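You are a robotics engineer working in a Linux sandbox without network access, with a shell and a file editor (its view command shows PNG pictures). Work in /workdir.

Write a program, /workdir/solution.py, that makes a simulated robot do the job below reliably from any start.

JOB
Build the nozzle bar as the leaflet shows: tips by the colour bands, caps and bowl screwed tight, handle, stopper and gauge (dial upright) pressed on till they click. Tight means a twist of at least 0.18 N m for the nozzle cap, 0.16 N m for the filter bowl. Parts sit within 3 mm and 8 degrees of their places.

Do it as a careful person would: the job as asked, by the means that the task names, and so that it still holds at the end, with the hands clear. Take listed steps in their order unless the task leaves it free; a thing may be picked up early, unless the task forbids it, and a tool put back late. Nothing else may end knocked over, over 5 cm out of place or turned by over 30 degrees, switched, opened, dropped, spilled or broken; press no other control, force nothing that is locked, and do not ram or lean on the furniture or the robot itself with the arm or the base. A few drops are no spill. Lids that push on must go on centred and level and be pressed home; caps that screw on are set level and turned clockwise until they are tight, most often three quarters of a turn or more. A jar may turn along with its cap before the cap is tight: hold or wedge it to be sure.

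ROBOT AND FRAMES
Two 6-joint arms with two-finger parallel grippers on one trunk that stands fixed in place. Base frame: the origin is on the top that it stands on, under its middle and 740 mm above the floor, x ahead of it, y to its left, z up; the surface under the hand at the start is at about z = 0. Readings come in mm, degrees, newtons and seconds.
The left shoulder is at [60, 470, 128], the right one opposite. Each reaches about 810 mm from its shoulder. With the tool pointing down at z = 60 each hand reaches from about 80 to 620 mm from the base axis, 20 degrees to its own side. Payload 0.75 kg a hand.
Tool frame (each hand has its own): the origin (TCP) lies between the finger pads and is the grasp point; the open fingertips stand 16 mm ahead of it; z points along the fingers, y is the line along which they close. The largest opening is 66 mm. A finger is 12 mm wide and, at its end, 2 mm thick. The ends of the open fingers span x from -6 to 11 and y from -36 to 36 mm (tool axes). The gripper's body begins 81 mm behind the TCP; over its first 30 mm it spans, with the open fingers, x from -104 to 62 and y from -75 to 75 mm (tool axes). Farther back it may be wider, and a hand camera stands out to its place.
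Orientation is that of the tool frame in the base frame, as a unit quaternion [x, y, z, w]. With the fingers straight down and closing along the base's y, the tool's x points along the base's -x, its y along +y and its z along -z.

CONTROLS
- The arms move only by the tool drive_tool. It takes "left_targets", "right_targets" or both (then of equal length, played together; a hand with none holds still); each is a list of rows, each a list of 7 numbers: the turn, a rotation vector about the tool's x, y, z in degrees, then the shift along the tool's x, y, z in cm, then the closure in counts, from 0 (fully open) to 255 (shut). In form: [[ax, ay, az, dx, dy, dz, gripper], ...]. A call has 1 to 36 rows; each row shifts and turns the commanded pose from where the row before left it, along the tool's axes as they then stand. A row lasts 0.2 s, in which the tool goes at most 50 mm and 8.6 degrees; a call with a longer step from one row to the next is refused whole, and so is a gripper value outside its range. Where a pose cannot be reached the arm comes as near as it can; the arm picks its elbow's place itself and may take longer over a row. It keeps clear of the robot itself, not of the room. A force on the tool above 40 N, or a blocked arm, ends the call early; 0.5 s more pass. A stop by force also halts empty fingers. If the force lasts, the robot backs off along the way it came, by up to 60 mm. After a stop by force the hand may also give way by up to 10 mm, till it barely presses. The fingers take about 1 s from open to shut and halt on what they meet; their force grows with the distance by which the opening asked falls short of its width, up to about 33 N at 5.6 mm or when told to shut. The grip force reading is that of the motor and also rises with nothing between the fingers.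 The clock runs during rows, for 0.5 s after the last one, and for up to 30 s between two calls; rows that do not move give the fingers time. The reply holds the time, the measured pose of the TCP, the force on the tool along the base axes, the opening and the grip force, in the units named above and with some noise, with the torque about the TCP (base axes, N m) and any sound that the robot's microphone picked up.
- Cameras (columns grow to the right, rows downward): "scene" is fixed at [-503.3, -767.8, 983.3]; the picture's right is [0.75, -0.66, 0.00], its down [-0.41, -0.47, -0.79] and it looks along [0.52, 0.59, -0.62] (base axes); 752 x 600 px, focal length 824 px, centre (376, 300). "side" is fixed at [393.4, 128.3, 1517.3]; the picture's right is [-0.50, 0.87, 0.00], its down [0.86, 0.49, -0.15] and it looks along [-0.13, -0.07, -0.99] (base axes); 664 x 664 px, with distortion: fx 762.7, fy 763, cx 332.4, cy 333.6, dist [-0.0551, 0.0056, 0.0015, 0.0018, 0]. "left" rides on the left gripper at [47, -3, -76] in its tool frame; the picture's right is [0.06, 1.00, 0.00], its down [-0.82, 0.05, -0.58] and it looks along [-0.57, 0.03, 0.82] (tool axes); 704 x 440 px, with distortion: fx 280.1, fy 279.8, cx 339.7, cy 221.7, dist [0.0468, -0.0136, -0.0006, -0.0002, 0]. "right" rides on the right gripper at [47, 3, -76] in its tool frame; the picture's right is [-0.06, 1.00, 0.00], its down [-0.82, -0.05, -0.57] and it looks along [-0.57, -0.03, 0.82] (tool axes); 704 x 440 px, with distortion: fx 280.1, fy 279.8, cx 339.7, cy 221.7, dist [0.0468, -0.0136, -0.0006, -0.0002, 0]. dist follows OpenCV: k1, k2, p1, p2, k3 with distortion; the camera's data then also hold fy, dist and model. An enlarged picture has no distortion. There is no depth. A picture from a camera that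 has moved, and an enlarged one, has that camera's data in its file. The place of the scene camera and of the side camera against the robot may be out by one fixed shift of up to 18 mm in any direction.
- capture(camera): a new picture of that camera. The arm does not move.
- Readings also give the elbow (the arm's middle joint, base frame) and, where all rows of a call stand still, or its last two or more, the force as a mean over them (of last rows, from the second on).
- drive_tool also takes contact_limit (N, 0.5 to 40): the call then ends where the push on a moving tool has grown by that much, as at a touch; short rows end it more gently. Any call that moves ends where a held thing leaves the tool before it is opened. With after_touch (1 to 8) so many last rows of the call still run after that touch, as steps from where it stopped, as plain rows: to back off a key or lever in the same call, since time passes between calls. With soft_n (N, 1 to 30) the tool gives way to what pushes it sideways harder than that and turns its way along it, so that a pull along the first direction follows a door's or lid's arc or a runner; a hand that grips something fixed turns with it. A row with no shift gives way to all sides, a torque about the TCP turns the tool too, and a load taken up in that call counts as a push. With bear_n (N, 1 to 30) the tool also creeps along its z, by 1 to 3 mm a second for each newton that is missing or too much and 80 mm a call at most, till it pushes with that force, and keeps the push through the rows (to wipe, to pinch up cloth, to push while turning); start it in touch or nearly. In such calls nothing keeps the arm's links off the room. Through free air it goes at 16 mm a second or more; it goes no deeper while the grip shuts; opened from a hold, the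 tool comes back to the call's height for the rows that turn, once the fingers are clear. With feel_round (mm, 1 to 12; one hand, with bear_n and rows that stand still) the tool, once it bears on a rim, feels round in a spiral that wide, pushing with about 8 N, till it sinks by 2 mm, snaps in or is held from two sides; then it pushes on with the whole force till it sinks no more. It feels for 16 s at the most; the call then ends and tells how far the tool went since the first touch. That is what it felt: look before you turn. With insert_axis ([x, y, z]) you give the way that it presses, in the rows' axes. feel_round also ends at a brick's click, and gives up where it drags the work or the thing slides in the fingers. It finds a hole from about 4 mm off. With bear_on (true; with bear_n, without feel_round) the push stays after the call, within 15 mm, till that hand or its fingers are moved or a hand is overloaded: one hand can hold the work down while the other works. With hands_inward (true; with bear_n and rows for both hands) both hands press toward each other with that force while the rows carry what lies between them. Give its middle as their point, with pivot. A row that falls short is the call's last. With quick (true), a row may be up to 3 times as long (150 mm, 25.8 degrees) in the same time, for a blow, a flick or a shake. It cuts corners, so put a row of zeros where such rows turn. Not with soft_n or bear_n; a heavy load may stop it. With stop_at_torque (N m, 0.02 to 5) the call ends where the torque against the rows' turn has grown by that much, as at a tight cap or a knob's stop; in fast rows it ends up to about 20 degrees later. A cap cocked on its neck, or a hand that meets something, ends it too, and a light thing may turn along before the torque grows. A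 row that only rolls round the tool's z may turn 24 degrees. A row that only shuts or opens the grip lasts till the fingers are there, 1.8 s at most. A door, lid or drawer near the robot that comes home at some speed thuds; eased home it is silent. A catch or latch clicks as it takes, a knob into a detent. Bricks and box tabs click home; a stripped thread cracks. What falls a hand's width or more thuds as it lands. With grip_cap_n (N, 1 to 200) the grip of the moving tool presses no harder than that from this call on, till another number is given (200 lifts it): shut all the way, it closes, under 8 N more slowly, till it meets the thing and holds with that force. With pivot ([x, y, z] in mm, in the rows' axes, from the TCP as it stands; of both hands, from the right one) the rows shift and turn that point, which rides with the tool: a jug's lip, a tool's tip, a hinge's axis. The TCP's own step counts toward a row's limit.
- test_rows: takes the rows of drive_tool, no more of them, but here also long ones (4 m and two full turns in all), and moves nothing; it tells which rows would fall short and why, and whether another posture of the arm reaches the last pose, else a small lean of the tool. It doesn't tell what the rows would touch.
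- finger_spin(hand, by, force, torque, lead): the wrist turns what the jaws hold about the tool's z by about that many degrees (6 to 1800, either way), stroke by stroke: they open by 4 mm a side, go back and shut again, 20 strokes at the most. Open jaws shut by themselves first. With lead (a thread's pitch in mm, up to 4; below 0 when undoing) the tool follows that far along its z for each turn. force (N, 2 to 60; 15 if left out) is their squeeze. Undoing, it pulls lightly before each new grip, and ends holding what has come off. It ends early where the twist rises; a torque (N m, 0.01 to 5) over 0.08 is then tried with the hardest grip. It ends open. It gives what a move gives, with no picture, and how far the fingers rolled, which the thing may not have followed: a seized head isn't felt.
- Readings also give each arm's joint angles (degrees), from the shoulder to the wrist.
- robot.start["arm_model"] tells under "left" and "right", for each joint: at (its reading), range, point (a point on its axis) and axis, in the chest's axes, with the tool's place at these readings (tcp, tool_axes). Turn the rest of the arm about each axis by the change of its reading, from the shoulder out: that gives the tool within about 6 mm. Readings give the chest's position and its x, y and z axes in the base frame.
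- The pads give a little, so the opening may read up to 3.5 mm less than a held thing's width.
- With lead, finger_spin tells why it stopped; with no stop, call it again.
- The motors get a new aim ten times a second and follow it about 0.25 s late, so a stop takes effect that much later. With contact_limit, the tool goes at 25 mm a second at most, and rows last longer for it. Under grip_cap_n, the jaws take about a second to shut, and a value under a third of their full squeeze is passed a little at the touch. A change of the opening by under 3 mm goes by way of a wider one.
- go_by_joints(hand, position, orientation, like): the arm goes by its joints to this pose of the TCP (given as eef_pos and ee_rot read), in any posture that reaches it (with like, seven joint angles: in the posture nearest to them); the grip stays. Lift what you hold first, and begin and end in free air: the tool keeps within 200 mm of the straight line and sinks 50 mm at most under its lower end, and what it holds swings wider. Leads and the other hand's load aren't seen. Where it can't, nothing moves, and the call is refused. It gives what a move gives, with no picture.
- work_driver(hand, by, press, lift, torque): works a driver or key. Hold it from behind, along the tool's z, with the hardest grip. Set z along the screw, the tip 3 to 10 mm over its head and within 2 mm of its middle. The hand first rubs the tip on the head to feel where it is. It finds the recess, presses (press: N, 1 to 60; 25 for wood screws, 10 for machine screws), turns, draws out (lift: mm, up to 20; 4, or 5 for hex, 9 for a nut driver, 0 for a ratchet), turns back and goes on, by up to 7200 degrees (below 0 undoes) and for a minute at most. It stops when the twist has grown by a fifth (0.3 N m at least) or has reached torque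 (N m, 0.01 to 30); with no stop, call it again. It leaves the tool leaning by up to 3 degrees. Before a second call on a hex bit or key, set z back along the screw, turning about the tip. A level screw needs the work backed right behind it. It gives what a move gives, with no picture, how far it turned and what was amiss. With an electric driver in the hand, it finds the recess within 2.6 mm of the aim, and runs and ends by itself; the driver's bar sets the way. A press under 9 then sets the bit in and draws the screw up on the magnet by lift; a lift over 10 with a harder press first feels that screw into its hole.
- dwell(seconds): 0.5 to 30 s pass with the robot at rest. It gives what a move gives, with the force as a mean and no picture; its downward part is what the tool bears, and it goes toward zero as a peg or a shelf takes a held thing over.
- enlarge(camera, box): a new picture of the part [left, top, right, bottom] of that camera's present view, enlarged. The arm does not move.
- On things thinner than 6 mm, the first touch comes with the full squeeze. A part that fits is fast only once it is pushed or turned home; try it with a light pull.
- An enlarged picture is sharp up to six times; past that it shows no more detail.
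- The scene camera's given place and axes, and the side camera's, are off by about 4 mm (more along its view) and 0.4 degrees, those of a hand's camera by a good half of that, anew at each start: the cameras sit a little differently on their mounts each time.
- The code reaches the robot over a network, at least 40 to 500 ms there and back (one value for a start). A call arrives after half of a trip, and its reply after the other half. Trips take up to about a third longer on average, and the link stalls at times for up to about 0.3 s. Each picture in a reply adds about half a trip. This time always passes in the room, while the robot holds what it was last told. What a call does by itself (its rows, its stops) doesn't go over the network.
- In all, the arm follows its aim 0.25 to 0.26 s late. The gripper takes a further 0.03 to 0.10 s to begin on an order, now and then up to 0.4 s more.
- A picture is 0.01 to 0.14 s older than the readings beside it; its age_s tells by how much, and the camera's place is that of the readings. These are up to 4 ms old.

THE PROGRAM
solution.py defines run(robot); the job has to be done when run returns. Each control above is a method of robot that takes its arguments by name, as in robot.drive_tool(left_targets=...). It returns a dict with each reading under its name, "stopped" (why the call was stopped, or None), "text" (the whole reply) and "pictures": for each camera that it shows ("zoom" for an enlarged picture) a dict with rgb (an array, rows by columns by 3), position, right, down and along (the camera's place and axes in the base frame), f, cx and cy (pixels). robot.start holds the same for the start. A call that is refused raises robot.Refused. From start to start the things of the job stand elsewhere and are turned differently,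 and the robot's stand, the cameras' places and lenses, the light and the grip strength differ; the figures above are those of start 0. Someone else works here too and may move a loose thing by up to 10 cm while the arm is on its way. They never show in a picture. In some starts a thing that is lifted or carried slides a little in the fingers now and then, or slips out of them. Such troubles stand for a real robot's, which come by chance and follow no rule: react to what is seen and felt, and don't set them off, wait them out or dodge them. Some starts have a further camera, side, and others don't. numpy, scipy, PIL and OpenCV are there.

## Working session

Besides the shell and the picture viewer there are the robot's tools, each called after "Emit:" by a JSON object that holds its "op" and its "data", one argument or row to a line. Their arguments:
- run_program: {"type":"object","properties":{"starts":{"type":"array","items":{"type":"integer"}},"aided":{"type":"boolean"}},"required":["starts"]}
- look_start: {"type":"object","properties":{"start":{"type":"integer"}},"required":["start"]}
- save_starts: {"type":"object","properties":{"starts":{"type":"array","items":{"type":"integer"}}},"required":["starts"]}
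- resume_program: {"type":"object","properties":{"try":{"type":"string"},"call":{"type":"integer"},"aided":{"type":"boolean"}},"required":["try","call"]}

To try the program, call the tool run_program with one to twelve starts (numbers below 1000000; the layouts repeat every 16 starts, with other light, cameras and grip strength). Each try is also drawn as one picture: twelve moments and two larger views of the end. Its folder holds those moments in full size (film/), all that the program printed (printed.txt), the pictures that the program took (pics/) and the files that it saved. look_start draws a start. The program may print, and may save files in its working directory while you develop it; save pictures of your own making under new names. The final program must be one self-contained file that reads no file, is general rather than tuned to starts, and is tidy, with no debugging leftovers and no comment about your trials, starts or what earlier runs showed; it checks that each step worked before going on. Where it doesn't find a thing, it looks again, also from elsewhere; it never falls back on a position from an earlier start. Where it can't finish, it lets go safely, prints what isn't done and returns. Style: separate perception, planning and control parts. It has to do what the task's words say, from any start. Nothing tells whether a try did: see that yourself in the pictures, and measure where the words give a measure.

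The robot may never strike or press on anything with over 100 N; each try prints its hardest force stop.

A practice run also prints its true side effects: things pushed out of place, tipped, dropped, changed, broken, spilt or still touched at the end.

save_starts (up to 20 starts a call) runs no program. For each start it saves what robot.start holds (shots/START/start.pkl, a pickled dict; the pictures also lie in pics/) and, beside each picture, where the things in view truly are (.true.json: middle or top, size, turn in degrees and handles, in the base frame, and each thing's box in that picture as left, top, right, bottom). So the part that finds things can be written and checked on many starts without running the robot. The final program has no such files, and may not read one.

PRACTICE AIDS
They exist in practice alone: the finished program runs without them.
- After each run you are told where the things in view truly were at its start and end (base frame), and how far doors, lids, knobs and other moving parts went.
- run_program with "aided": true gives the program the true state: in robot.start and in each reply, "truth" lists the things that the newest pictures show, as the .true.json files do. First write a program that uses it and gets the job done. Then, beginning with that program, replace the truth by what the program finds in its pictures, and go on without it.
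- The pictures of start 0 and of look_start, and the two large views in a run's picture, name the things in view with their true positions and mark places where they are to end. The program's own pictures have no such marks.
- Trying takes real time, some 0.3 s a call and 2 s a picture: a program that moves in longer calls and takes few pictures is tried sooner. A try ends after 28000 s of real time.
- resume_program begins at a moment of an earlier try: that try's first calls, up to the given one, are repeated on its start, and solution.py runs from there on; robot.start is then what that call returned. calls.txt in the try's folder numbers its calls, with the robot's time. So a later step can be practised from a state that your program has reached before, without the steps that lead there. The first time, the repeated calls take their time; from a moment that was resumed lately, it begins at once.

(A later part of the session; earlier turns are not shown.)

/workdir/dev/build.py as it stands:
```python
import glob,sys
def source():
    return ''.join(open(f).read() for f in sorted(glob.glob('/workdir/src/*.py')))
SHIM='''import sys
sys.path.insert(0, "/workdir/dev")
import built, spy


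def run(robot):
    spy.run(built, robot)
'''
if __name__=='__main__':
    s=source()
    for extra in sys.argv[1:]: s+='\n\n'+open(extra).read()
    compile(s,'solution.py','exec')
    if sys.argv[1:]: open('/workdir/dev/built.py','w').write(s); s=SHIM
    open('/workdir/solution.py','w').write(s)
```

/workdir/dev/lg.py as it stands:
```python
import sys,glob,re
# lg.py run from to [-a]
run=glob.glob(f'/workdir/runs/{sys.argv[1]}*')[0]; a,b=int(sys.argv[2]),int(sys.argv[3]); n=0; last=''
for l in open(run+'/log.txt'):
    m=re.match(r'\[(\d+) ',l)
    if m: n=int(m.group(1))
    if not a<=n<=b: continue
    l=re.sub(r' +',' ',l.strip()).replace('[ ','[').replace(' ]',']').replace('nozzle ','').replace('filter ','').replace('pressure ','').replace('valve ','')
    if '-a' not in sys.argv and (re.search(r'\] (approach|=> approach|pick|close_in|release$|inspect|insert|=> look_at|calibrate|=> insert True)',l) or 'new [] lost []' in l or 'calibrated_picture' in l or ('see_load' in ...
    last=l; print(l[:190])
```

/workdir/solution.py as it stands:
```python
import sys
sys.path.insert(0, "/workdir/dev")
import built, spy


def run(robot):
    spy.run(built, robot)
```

Emit:
{"op": "run_program", "data": {
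  "starts": [0]
}}

```text
start 0: the program ran to its end; ended at 18 s after 52 calls; force stops 0; side effects: none; picture: runs/018_start0/film.png
truly, at the start (base frame, mm): strainer middle [107.0, 161.0, 16.0], turned 35.0 degrees; strainer middle [453.0, 75.0, 16.0], turned 58.0 degrees; strainer middle [138.0, 17.0, 16.0], turned 44.0 degrees; strainer middle [268.0, -390.0, 16.0], turned 162.0 degrees; blue nozzle tip middle [310.0, 233.0, 13.0], turned 104.0 degrees; blue nozzle tip middle [298.0, -90.0, 13.0], turned -14.0 degrees; yellow nozzle tip middle [318.0, 185.0, 13.0], turned 144.0 degrees; yellow nozzle tip middle [185.0, 16.0, 13.0], turned -104.0 degrees; filter screen middle [446.0, 262.0, 29.0], turned -154.0 degrees; nozzle cap middle [219.0, 457.0, 12.0], turned -47.0 degrees; nozzle cap middle [313.0, 363.0, 12.0], turned -160.0 degrees; nozzle cap middle [297.0, -269.0, 12.0], turned 55.0 degrees; nozzle cap middle [147.0, -261.0, 12.0], turned -154.0 degrees; filter bowl middle [405.0, 519.0, 30.0], turned -80.0 degrees; valve handle middle [415.0, -152.0, 8.0], turned 41.0 degrees; pressure gauge middle [323.0, 50.0, 20.0], turned -85.0 degrees
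truly, at the end (base frame, mm): strainer middle [107.0, 161.0, 16.0], turned 35.0 degrees; strainer middle [453.0, 75.0, 16.0], turned 58.0 degrees; strainer middle [138.0, 17.0, 16.0], turned 44.0 degrees; strainer middle [268.0, -390.0, 16.0], turned 162.0 degrees; blue nozzle tip middle [310.0, 233.0, 13.0], turned 104.0 degrees; blue nozzle tip middle [298.0, -90.0, 13.0], turned -14.0 degrees; yellow nozzle tip middle [318.0, 185.0, 13.0], turned 144.0 degrees; yellow nozzle tip middle [185.0, 16.0, 13.0], turned -104.0 degrees; filter screen middle [446.0, 262.0, 29.0], turned -154.0 degrees; nozzle cap middle [219.0, 457.0, 12.0], turned -47.0 degrees; nozzle cap middle [313.0, 363.0, 12.0], turned -160.0 degrees; nozzle cap middle [297.0, -269.0, 12.0], turned 55.0 degrees; nozzle cap middle [147.0, -261.0, 12.0], turned -154.0 degrees; filter bowl middle [405.0, 519.0, 30.0], turned -80.0 degrees; valve handle middle [415.0, -152.0, 8.0], turned 41.0 degrees; pressure gauge middle [323.0, 50.0, 20.0], turned -85.0 degrees
02:16:57 real 12 cpu 0 {'drive_tool': '1 1s sim 3', 'test_rows': '51 11s sim 0'}
```

```bash
cd /workdir && cut -c1-250 runs/018_start0/log.txt | grep -v '^ *$' | head -40; tail -3 runs/018_start0/log.txt | cut -c1-600; python3 dev/build.py dev/x_log.py dev/x_spin.py
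```

```text
  219
  457
  0: every row is in reach
  45: left hand would fall short: row 2 (row 2: the arm would meet the robot's body; short by 32.0 mm and 0.0 degrees; no clear posture reaches the last pose from here; it does with the tool turned by [0.0, 15.0, 0.0] degrees about the 
  90: left hand would fall short: row 2 (row 2: the arm would meet the robot's body; short by 36.0 mm and 0.0 degrees; no clear posture reaches the last pose from here; it does with the tool turned by [0.0, 15.0, 0.0] degrees about the 
  135: left hand would fall short: row 2 (row 2: the arm would meet the robot's body; short by 27.0 mm and 0.0 degrees; no clear posture reaches the last pose from here; it does with the tool turned by [-11.0, 11.0, 0.0] degrees about th
  -
  225: left hand would fall short: row 2 (row 2: the arm would meet the robot's body; short by 34.0 mm and 0.0 degrees; no clear posture reaches the last pose from here; it does with the tool turned by [11.0, 11.0, 0.0] degrees about the
  270: left hand would fall short: row 2 (row 2: the arm would meet the robot's body; short by 36.0 mm and 0.0 degrees; no clear posture reaches the last pose from here; it does with the tool turned by [0.0, 15.0, 0.0] degrees about the 
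  315: left hand would fall short: row 2 (row 2: the arm would meet the robot's body; short by 26.0 mm and 0.0 degrees; no clear posture reaches the last pose from here; it does with the tool turned by [-11.0, 11.0, 0.0] degrees about th
  200
  457
  0: every row is in reach
  45: left hand would fall short: row 2 (row 2: the arm would meet the robot's body; short by 71.0 mm and 0.0 degrees; no clear posture reaches the last pose from here)
  90: left hand would fall short: row 2 (row 2: the arm would meet the robot's body; short by 76.0 mm and 0.0 degrees; no clear posture reaches the last pose from here)
  135: left hand would fall short: row 2 (row 2: the arm would meet the robot's body; short by 61.0 mm and 0.0 degrees; no clear posture reaches the last pose from here; it does with the tool turned by [0.0, 30.0, 0.0] degrees about the 
  -
  225: left hand would fall short: row 2 (row 2: the arm would meet the robot's body; short by 66.0 mm and 0.0 degrees; no clear posture reaches the last pose from here; it does with the tool turned by [0.0, 30.0, 0.0] degrees about the 
  270: left hand would fall short: row 2 (row 2: the arm would meet the robot's body; short by 76.0 mm and 0.0 degrees; no clear posture reaches the last pose from here)
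  315: left hand would fall short: row 2 (row 2: the arm would meet the robot's body; short by 69.0 mm and 0.0 degrees; no clear posture reaches the last pose from here)
  240
  457
  0: every row is in reach
  45: every row is in reach
  90: every row is in reach
  135: every row is in reach
  -
  225: every row is in reach
  270: every row is in reach
  315: every row is in reach
  92
  333
  0: left hand would fall short: row 2 (row 2: the arm would meet the robot's body; short by 70.0 mm and 0.0 degrees; no clear posture reaches the last pose from here; it does with the tool turned by [30.0, 0.0, 0.0] degrees about the 
  45: left hand would fall short: row 2 (row 2: the arm would meet the robot's body; short by 70.0 mm and 0.0 degrees; no clear posture reaches the last pose from here; it does with the tool turned by [21.0, 21.0, 0.0] degrees about the
  90: left hand would fall short: row 2 (row 2: the arm would meet the robot's body; short by 16.0 mm and 0.0 degrees; no clear posture reaches the last pose from here; it does with the tool turned by [11.0, 11.0, 0.0] degrees about the
  135: left hand would fall short: row 1, 2 (row 1: joint 6 at its end (1 is at the shoulder); short by 43.0 mm and 22.0 degrees; no clear posture reaches the last pose from here; it does with the tool turned by [21.0, -21.0, 0.0] degree
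  180: left hand would fall short: row 2 (row 2: the arm would meet the robot's body; short by 65.0 mm and 0.0 degrees; no clear posture reaches the last pose from here; it does with the tool turned by [30.0, 0.0, 0.0] degrees about the 
  225: left hand would fall short: row 2 (row 2: the arm would meet the robot's body; short by 73.0 mm and 0.0 degrees; no clear posture reaches the last pose from here; it does with the tool turned by [21.0, 21.0, 0.0] degrees about the
  270: left hand would fall short: row 2 (row 2: the arm would meet the robot's body; short by 21.0 mm and 0.0 degrees; no clear posture reaches the last pose from here; it does with the tool turned by [11.0, 11.0, 0.0] degrees about the
  315: left hand would fall short: row 2 (row 2: the arm would meet the robot's body; short by 50.0 mm and 0.0 degrees; no clear posture reaches the last pose from here; it does with the tool turned by [21.0, 21.0, 0.0] degrees about the
  270: every row is in reach
  315: every row is in reach
  dict_keys(['stopped', 'text', 'every row is in reach', 'pictures']) {'stopped': None, 'every row is in reach': '', 'pictures': {}}
```

Emit:
{"op": "run_program", "data": {
  "starts": [5]
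}}

```text
start 5: the program ran to its end; ended at 313 s after 169 calls; force stops 0; side effects: fog cap is still touched; picture: runs/019_start5/film.png
truly, at the start (base frame, mm): strainer middle [154.0, 159.0, 16.0], turned 98.0 degrees; strainer middle [327.0, 317.0, 16.0], turned -120.0 degrees; strainer middle [186.0, -163.0, 16.0], turned 49.0 degrees; strainer middle [410.0, 10.0, 16.0], turned -6.0 degrees; blue nozzle tip middle [201.0, 180.0, 13.0], turned 101.0 degrees; blue nozzle tip middle [286.0, -148.0, 13.0], turned -12.0 degrees; yellow nozzle tip middle [203.0, 90.0, 13.0], turned -61.0 degrees; yellow nozzle tip middle [179.0, -120.0, 13.0], turned -126.0 degrees; filter screen middle [418.0, 105.0, 29.0], turned 166.0 degrees; nozzle cap middle [67.0, 255.0, 12.0], turned -31.0 degrees; nozzle cap middle [197.0, 357.0, 12.0], turned -28.0 degrees; nozzle cap middle [113.0, -182.0, 12.0], turned -66.0 degrees; nozzle cap middle [389.0, -443.0, 12.0], turned -144.0 degrees; filter bowl middle [475.0, 425.0, 30.0], turned -1.0 degrees; valve handle middle [367.0, -323.0, 8.0], turned 127.0 degrees; pressure gauge middle [245.0, 5.0, 26.0], turned -90.0 degrees
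truly, at the end (base frame, mm): strainer middle [370.0, 31.0, 70.0], turned 162.0 degrees; strainer middle [327.0, 317.0, 16.0], turned -120.0 degrees; strainer middle [186.0, -163.0, 16.0], turned 49.0 degrees; strainer middle [410.0, 10.0, 16.0], turned -6.0 degrees; blue nozzle tip middle [201.0, 180.0, 13.0], turned 101.0 degrees; blue nozzle tip middle [286.0, -148.0, 13.0], turned -12.0 degrees; yellow nozzle tip middle [370.0, 31.0, 92.0], turned -43.0 degrees; yellow nozzle tip middle [179.0, -120.0, 13.0], turned -126.0 degrees; filter screen middle [418.0, 105.0, 29.0], turned 166.0 degrees; nozzle cap middle [370.0, 30.0, 80.0], turned -83.0 degrees; nozzle cap middle [197.0, 357.0, 12.0], turned -28.0 degrees; nozzle cap middle [113.0, -182.0, 12.0], turned -66.0 degrees; nozzle cap middle [389.0, -443.0, 12.0], turned -144.0 degrees; filter bowl middle [475.0, 425.0, 30.0], turned -1.0 degrees; valve handle middle [367.0, -323.0, 8.0], turned 127.0 degrees; pressure gauge middle [245.0, 5.0, 26.0], turned -90.0 degrees
02:17:49 real 358 cpu 17 {'drive_tool': '136 304s sim 313', 'enlarge': '22 26s sim 0', 'capture': '11 12s sim 0'} 0]] | left_eef_pos: [371.7, 26.3, 89.2] | left_ee_rot: [0.108, 0.994, 0.018, 0.027] | left_contact_force: [-0.4, 0.7, 0.5] | left_wrist_torque: [0.1, 0.14, -0.12] | left_opening: 30.1 | left_grasp_force: 33.0 | left_joint angles: [56.3, 41.0, 0.0, 54.1, -3.8, 84.5, 44.2] | left_elbow: [194.1, 269.0, 315.0] | right_eef_pos: [293.6, -453.0, 256.4] | right_ee_rot: [0.026, 0.999, -0.021, 0.0] | right_contact_force: [1.0, -0.2, -0.1] | right_wrist_torque: [0.02, 0.0, 0.0] | right_opening: 66.1 | right_grasp_force: 0.1 | right_joint angles: [6.2, -23.2, 0.0, 107.7, -2.4, 95.9, 9.0] | right_elbow: [-2.9, -477.0, 427.0] | left joints allow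 a turn about the tool's z of: [220.0, -130.0] | chest position: [0.1, -0.0, 128.0] | chest axes: [[1.0, 0.0, 0.0], [0.0, 1.0, 0.0], [0.0, 0.0, 1.0]] | stopped in row 6 (left hand): the torque grew by the amount asked; the commanded pose is now the measured one
```

```bash
cd /workdir && n=$(grep -m1 ADVANCE runs/019_start5/log.txt | cut -d' ' -f1 | tr -d '['); python3 dev/lg.py 019 $n 999 | grep -E "follow|feel|ADV|roll|release" | cut -c1-170
```

```text
[25 52] ==== ADVANCE strainer 2 setbacks 0
[26 61] follow 35 miss [3. 0.9 0.8] q [8.9 8.3 -8.1 -9. 3.5 2.8] F [1.6 1. 1.1]
[27 65] follow 35 miss [-2.9 -0.5 3.6] q [0.9 -10.4 5.1 7.8 -5.7 -3.7] F [0.1 0.4 1.1]
[32 71] follow 14 miss [1.1 -0.1 -1.] q [-1.7 3.1 -1.9 -0.1 1.4 0.5] F [-0.3 -0.7 1.4]
[34 73] follow 8 miss [0.6 -0.1 1.] q [-0.4 -0.2 -1.9 -1. 3.1 1.] F [0.5 0.1 1.3]
[36 76] follow 12 miss [-0. -1.6 2.1] q [1. -0.8 -3.6 -0.3 2.2 0.4] F [-1.3 -0.3 -2.1]
[38 80] follow 35 miss [1.5 3.4 -2.1] q [-2.1 -6.7 16.2 -3.5 -8.9 4.7] F [-4.3 5.4 -1.9]
[40 82] follow 12 miss [-0.7 0.5 6.4] q [0.4 -9.3 4.6 -0.4 -1.6 -0.7] F [4. -5.3 0.5]
[41 83] follow 12 miss [-0.5 0.2 0.5] q [0.4 -0.6 0.2 -0.1 1.2 -1.7] F [3.8 -4.6 0.7]
[43 85] follow 4 miss [0.3 -0.5 -0.6] q [-0.3 1.6 -1.9 0.7 0.1 0.1] F [3.4 -5.2 0.7]
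[44 88] follow 4 miss [-0.1 0.9 -5.1] q [-0.1 2.7 4.8 -1.1 -3.7 -0.8] F [0.9 -1.8 6.1]
[45 104] feel_in F [-3.6 4.1 0.5] z 97.1 open 17.1
[46 106] follow 4 miss [-0.4 0.3 -4.9] q [0.2 2.1 5.6 -0.2 -5.2 -0.2] F [-0.7 2.3 13.]
[48 109] follow 12 miss [1.1 -2.2 8.9] q [-0.7 -3.9 -9.9 3.2 2. -2.2] F [-3.2 4.6 -1.7]
[48 109] => release strainer@[361.5 34.1 57.6] t0.7 y63.2
[49 109] ==== ADVANCE yellow tip 2 setbacks 0
[50 112] follow 35 miss [-1.5 -0.7 1.1] q [0.7 -3.8 3.3 3.5 -4.7 -2.2] F [0.8 -2.2 0.1]
[55 117] follow 14 miss [0.4 1.8 -5.4] q [-0.4 5.3 3.4 -2.6 -3.2 2.8] F [-0.1 -0.9 0.7]
[57 119] follow 12 miss [0.7 0.1 1.1] q [-0.7 -0.4 -1.7 -0.6 2.6 0.8] F [0.6 0.1 1.8]
[58 120] follow 8 miss [0.3 -0.6 1.5] q [-0.3 -0.1 -3.2 0.7 3.8 -0.2] F [-0.2 -0.5 1.9]
[59 122] follow 12 miss [0.7 -1.8 1.3] q [-0.3 -1.5 -0.7 0.5 -3.5 -0.] F [-1.3 4.1 0.6]
[60 123] follow 12 miss [-0.3 -0.9 1.4] q [0.7 -1.6 -0.6 0.3 -0.3 -0.1] F [0.1 1. -0.9]
[61 124] follow 12 miss [-0.7 -0.1 0.2] q [0.8 -1.2 1.4 0.2 -1.5 -1.1] F [-0.1 -0.1 -0.9]
[63 127] follow 12 miss [0.2 -1.6 3.1] q [0.1 -2.1 -3.3 1. 1.8 0.3] F [-0.3 0.2 -1.7]
[65 130] follow 35 miss [0.2 1.3 -4.] q [1.1 0.1 7.6 -5.4 -4.4 1.5] F [-2.6 5.7 -1.9]
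[67 132] follow 12 miss [-2.4 -0.2 5.2] q [2.5 -7.3 3.2 -0.7 0.5 0.6] F [3.8 -6.1 0.]
[68 133] follow 12 miss [-0.4 -0.7 2.4] q [1. -3.6 1.8 -0.6 -2.8 -1.5] F [3. -3.4 -0.6]
[69 134] follow 12 miss [-0.1 -0.1 -0.7] q [0. 2.8 -3.7 0.4 3.5 -1.6] F [4.2 -5. 0.6]
[71 137] follow 4 miss [0.6 -0.6 -6.7] q [-0.2 7.3 -0.3 0.1 -2.8 0.6] F [2. -2.5 6.7]
[72 141] feel_in F [-1.5 1.6 1.] z 109.4 open 10.8 stopped in row 3 (left hand): it sank and bears again, or is held from two sides; the commanded pose is now the measure
[73 142] follow 4 miss [-0.1 0.1 -1.] q [0.1 0.9 0.2 -0.2 0.1 0.] F [1.2 -3.1 5.8]
[74 144] follow 4 miss [0. -0. -0.9] q [0. 0.5 0.7 0. -0.9 0.] F [1.3 -1.7 5.5]
[76 147] follow 12 miss [0.5 -0.7 3.9] q [-0.4 -5.2 2. 0.9 -4.6 -0.9] F [-1.4 0.2 -1.3]
[76 147] => release yellow tip@[362.1 33.2 79.7] t1.1 y14.3
[77 147] ==== ADVANCE cap 2 setbacks 0
[78 151] follow 35 miss [-2.4 1.8 -1.9] q [-4.4 6.1 -1.2 13.9 5.7 -9.6] F [0. -0.3 1.8]
[82 155] follow 14 miss [0.9 -0.3 0.2] q [-2.8 0.8 -1.3 0.6 1.3 -5.5] F [-0.5 -1.1 1.8]
[84 157] follow 8 miss [-0.1 0.4 -0.2] q [-0.6 0.7 -0.3 1.2 1.3 -1.6] F [-0.7 -0.6 0.6]
[86 160] follow 12 miss [-0.8 -1.3 0.6] q [0.7 1. -2.3 1.9 0.3 -1.9] F [-0.6 -0.2 -2.5]
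[88 165] follow 35 miss [1.7 0.8 3.7] q [-0.2 -7.5 6.5 -4.9 -7.1 -0.1] F [-3.8 6. -1.8]
[90 166] follow 12 miss [-0.2 1.5 6.7] q [-0.2 -11.3 7.5 -1.3 -3.3 0.4] F [3.6 -5.4 0.5]
[91 167] follow 12 miss [0.7 -0.7 0.1] q [-0.1 3.8 -6.9 -0.3 4. -1.7] F [3.6 -4.2 0.5]
[92 168] follow 10 miss [0.7 -0.8 -0.3] q [0.1 1.3 -1.9 -0.7 -1.2 -1.6] F [-0.5 -0.3 -1.4]
[93 169] follow 10 miss [-1. 1.6 0.5] q [-0.2 -0.5 -0.1 0.3 5.4 1.3] F [2.4 -3.8 0.4]
[94 170] follow 10 miss [1. -1. -0.2] q [-0. 0.3 -0.1 -0.7 -4. 1.6] F [-0.1 0. -1.3]
[96 172] follow 10 miss [-0.6 0.1 -0.3] q [0.2 0.3 -0. 0.8 1.3 1.] F [1.5 -1.8 -0.3]
[97 173] follow 10 miss [-0.8 0.4 -0.2] q [0.1 0.2 0. 1.1 2.2 -0.2] F [2.6 -3.8 0.9]
[98 174] follow 10 miss [-0.8 0.3 -0.1] q [0. 0.1 -0. 1.3 2.1 -0.3] F [1.7 -3. -0.1]
[99 175] follow 10 miss [1.1 -1.9 -0.4] q [-0.1 0.3 0.4 0.7 -6.7 -0.3] F [-0.1 1.4 -1.3]
[100 176] follow 10 miss [0.2 0.8 -0.2] q [-0.1 0.2 -0. -1.7 1.5 -0.3] F [-1.3 -0.1 -0.8]
[101 178] follow 4 miss [-1. 1.4 -2.4] q [0.1 -0.1 4.6 -0.2 0.2 -0.] F [1.5 -3.5 1.]
[102 181] follow 4 miss [0.3 -0.3 -6.1] q [0.1 5.1 2.5 -0.5 -4.7 0.5] F [0.5 -1.1 7.7]
[103 189] feel_in F [-1.1 2.6 -4.5] z 97.5 open 30.8 stopped in row 3 (left hand): it sank and bears again, or is held from two sides; the commanded pose is now the measu
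[104 190] follow 4 miss [0.3 -0.1 -1.3] q [0.1 0.3 2.1 -0.9 -3.3 0.1] F [-0.7 1. 0.4]
[106 193] follow 12 miss [-0.7 0.4 9.] q [-0. -5.3 -7.7 0.9 9.4 0.1] F [-0.1 -0.1 -2.3]
[106 193] => release cap@[361.5 35.1 73.8] t1.5 y32.6
[107 193] ==== ADVANCE cap 2 setbacks 0
[108 195] follow 35 miss [-0.4 -1.2 -7.8] q [1.5 8.9 -1.1 -1.1 -0.3 0.2] F [-3.8 5.3 -1.4]
[110 198] follow 14 miss [0.3 -0. 2.3] q [0.2 -0.3 -3.9 -1.2 3.3 -0.8] F [0.9 -1.8 0.8]
[112 200] follow 8 miss [-0.2 1.4 -5.2] q [-0.4 0.1 9.8 -0.6 -6.9 1.8] F [-0.2 -0.1 0.8]
[113 202] follow 12 miss [0.5 -1.3 6.7] q [-0.1 2.2 -16.8 1.1 11.3 1.] F [-2.9 4.3 -1.4]
[113 202] ==== ADVANCE cap 2 setbacks 1
[114 203] follow 35 miss [-0.1 0. -3.9] q [-0.1 -0.9 9.1 0.6 -7.4 -0.4] F [-3.7 4.6 -1.4]
[115 205] follow 14 miss [-0.2 1.5 2.7] q [-0.6 -5.3 4.4 -0.4 -0.3 -1.7] F [2.8 -4.9 1.4]
[117 206] follow 10 miss [0.8 -0.7 1.1] q [0.1 0. -2.1 -1.1 -1. -1.9] F [2. -3.5 -0.2]
[118 208] follow 8 miss [0.6 0.6 1.1] q [-0.2 -1.9 1.3 -1.8 -0.7 1.4] F [3.1 -3.2 0.9]
[119 210] start roll 60.4 Tz -0.050 F [2.6 -3.9 0.1] [359.9 34.6 96.6] open 30.8
[120 211] back roll 119.9 Tz 0.001 F [0.7 -1.7 -0.4] [359.1 36.4 95.1] open 41.6
[121 215] turn roll 0.6 Tz -0.040 F [4.9 -6.9 0.2] [360.8 33.7 94.8] open 30.8
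[122 217] back roll 119.2 Tz 0.020 F [1.2 -2.3 -0.3] [359.7 36. 94.3] open 41.6
[123 221] turn roll 0.8 Tz -0.071 F [2.5 -3.9 0.9] [360.7 34.5 93.8] open 30.8
[124 224] back roll 119.2 Tz 0.059 F [1.2 -1.6 -0.2] [359.6 36.5 94.1] open 41.6
[125 227] turn roll 0.5 Tz -0.072 F [2.7 -4.4 -3.1] [361.1 33.5 94.1] open 30.8
[126 229] back roll 119.2 Tz 0.030 F [1. -1.5 -0.4] [359.2 36.5 94.2] open 41.6
[127 233] turn roll 0.3 Tz -0.052 F [1.7 -2. -2.3] [360.9 33.8 93.7] open 30.8
[128 235] back roll 119.5 Tz 0.050 F [1.2 -0.9 -0.3] [360.7 35.9 94.1] open 41.6
[129 239] turn roll 0.6 Tz -0.084 F [4.1 -6. -1.2] [361.7 32.9 94.5] open 30.8
[130 242] back roll 119.5 Tz 0.040 F [1.6 -3.1 -0.7] [361.2 36.7 92.8] open 41.6
[131 246] turn roll 0.5 Tz -0.074 F [4.2 -6.8 -3.5] [362.3 31.8 92.6] open 30.8
[132 248] back roll 119.4 Tz 0.051 F [0.8 -2.1 0.2] [359.9 36.5 92.6] open 41.6
[133 252] turn roll 0.5 Tz -0.053 F [2.3 -3.4 -2.5] [361.4 33.2 92.3] open 30.8
[134 255] back roll 119.9 Tz 0.020 F [1.2 -1.2 0.1] [360.2 36.7 91.2] open 41.6
[135 259] turn roll 0.4 Tz -0.114 F [3.7 -5.8 -2.2] [361.7 32.7 90.6] open 30.4
[136 261] back roll 119.2 Tz 0.040 F [-0.3 -0.9 -1.] [359.6 37.5 91.4] open 41.6
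[137 265] turn roll 0.5 Tz -0.054 F [2.1 -4. -4.9] [361.7 32.8 91.2] open 30.4
[138 267] back roll 119.3 Tz 0.059 F [-1.3 1.7 -1.2] [359.8 36.9 91.9] open 41.3
[139 270] turn roll 44.2 Tz 0.121 F [-0.4 0.7 0.5] [361.9 34.3 92.] open 30.1 stopped in row 6 (left hand): the torque grew by the amount asked; the commanded pose is now
[140 271] step roll 43.4 Tz -0.128 F [-0.3 -1.1 0.8] [361.9 34.4 91.9] open 30.1
[141 273] step roll 41.5 Tz -0.108 F [-0.4 -0.7 0.5] [361.9 34.2 91.8] open 30.1
[142 274] step roll 39.3 Tz -0.117 F [0.5 -2.1 0.3] [361.9 34.1 91.9] open 30.1
[143 276] step roll 37.3 Tz -0.180 F [0.8 -0.8 -0.5] [361.9 34.1 91.9] open 30.1
[144 277] step roll 35.8 Tz -0.181 F [-1. -0.5 0.8] [361.9 34. 91.9] open 30.1
[145 278] step roll 33.9 Tz -0.243 F [-0.9 1.1 -0.2] [361.8 34. 91.9] open 30.1
[146 280] step roll 31.9 Tz -0.370 F [-0.6 -1.5 1.5] [361.8 33.9 91.9] open 30.1
[147 281] step roll 30.0 Tz -0.273 F [-0.9 1.4 0.5] [361.5 34. 91.9] open 30.1
[148 283] step roll 27.9 Tz -0.382 F [-0.2 -0.7 -1.] [361.4 34.1 91.8] open 30.1
[149 284] step roll 26.1 Tz -0.420 F [-2.7 1.8 -0.2] [361.5 34.1 91.9] open 30.1
[150 286] step roll 24.1 Tz -0.470 F [-2.4 1.9 -0.8] [361.3 34. 92.] open 30.1
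[151 287] step roll 22.2 Tz -0.500 F [-4.1 2.4 0.8] [361. 34.1 91.9] open 30.1
[152 289] step roll 20.2 Tz -0.521 F [-2.2 2.8 0.4] [360.6 34.4 91.9] open 30.1
[153 290] step roll 18.3 Tz -0.461 F [-3. 2.9 0.1] [360.4 34.6 91.9] open 30.1
[154 292] step roll 16.4 Tz -0.518 F [-1.4 1.1 3.] [360.1 34.8 91.9] open 30.4
[155 293] step roll 14.5 Tz -0.580 F [-2.4 1.4 2.1] [360.2 34.9 91.7] open 30.4
[156 294] step roll 12.2 Tz -0.541 F [-3.3 -0.4 3.2] [359.9 35.2 91.7] open 30.4
[157 296] step roll 10.0 Tz -0.472 F [-4.3 2.3 3.6] [359.6 35.5 91.9] open 30.4
[158 297] step roll 8.1 Tz -0.459 F [-4.8 4.4 0.2] [359.5 35.6 91.9] open 30.8
[159 299] step roll 6.4 Tz -0.517 F [-3.5 2.8 2.4] [359.1 36. 91.9] open 30.8
[160 300] step roll 3.7 Tz -0.303 F [-3.6 5. 5.1] [358.7 36.7 91.8] open 30.4
[161 302] step roll 1.9 Tz -0.482 F [-5.8 7.3 3.7] [358.7 37.1 91.8] open 30.4
[162 303] step roll -0.3 Tz -0.413 F [-5.6 6.4 3.7] [358.6 37.6 91.8] open 30.1
[163 304] step roll -2.1 Tz -0.431 F [-6.2 5.1 6.3] [358.7 37.9 91.8] open 30.1
[164 306] step roll -3.8 Tz -0.505 F [-5.1 6.5 4.3] [358.6 38.3 92.] open 29.7
[165 307] step roll -6.5 Tz -0.204 F [-5. 5.5 4.5] [358.9 38.2 92.] open 29.7
[166 309] step roll -8.4 Tz -0.259 F [-6.8 10. -0.4] [359.2 37.9 91.9] open 30.1
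[167 310] step roll -10.4 Tz -0.271 F [-4.8 7.2 1.1] [359.5 37.4 92.] open 29.7
[168 312] step roll -12.2 Tz -0.336 F [-4.4 4. 2.3] [359.6 36.7 92.1] open 29.7
[169 313] step roll -14.0 Tz -0.388 F [-3.2 3.2 2.7] [359.6 36.3 92.1] open 30.1
```

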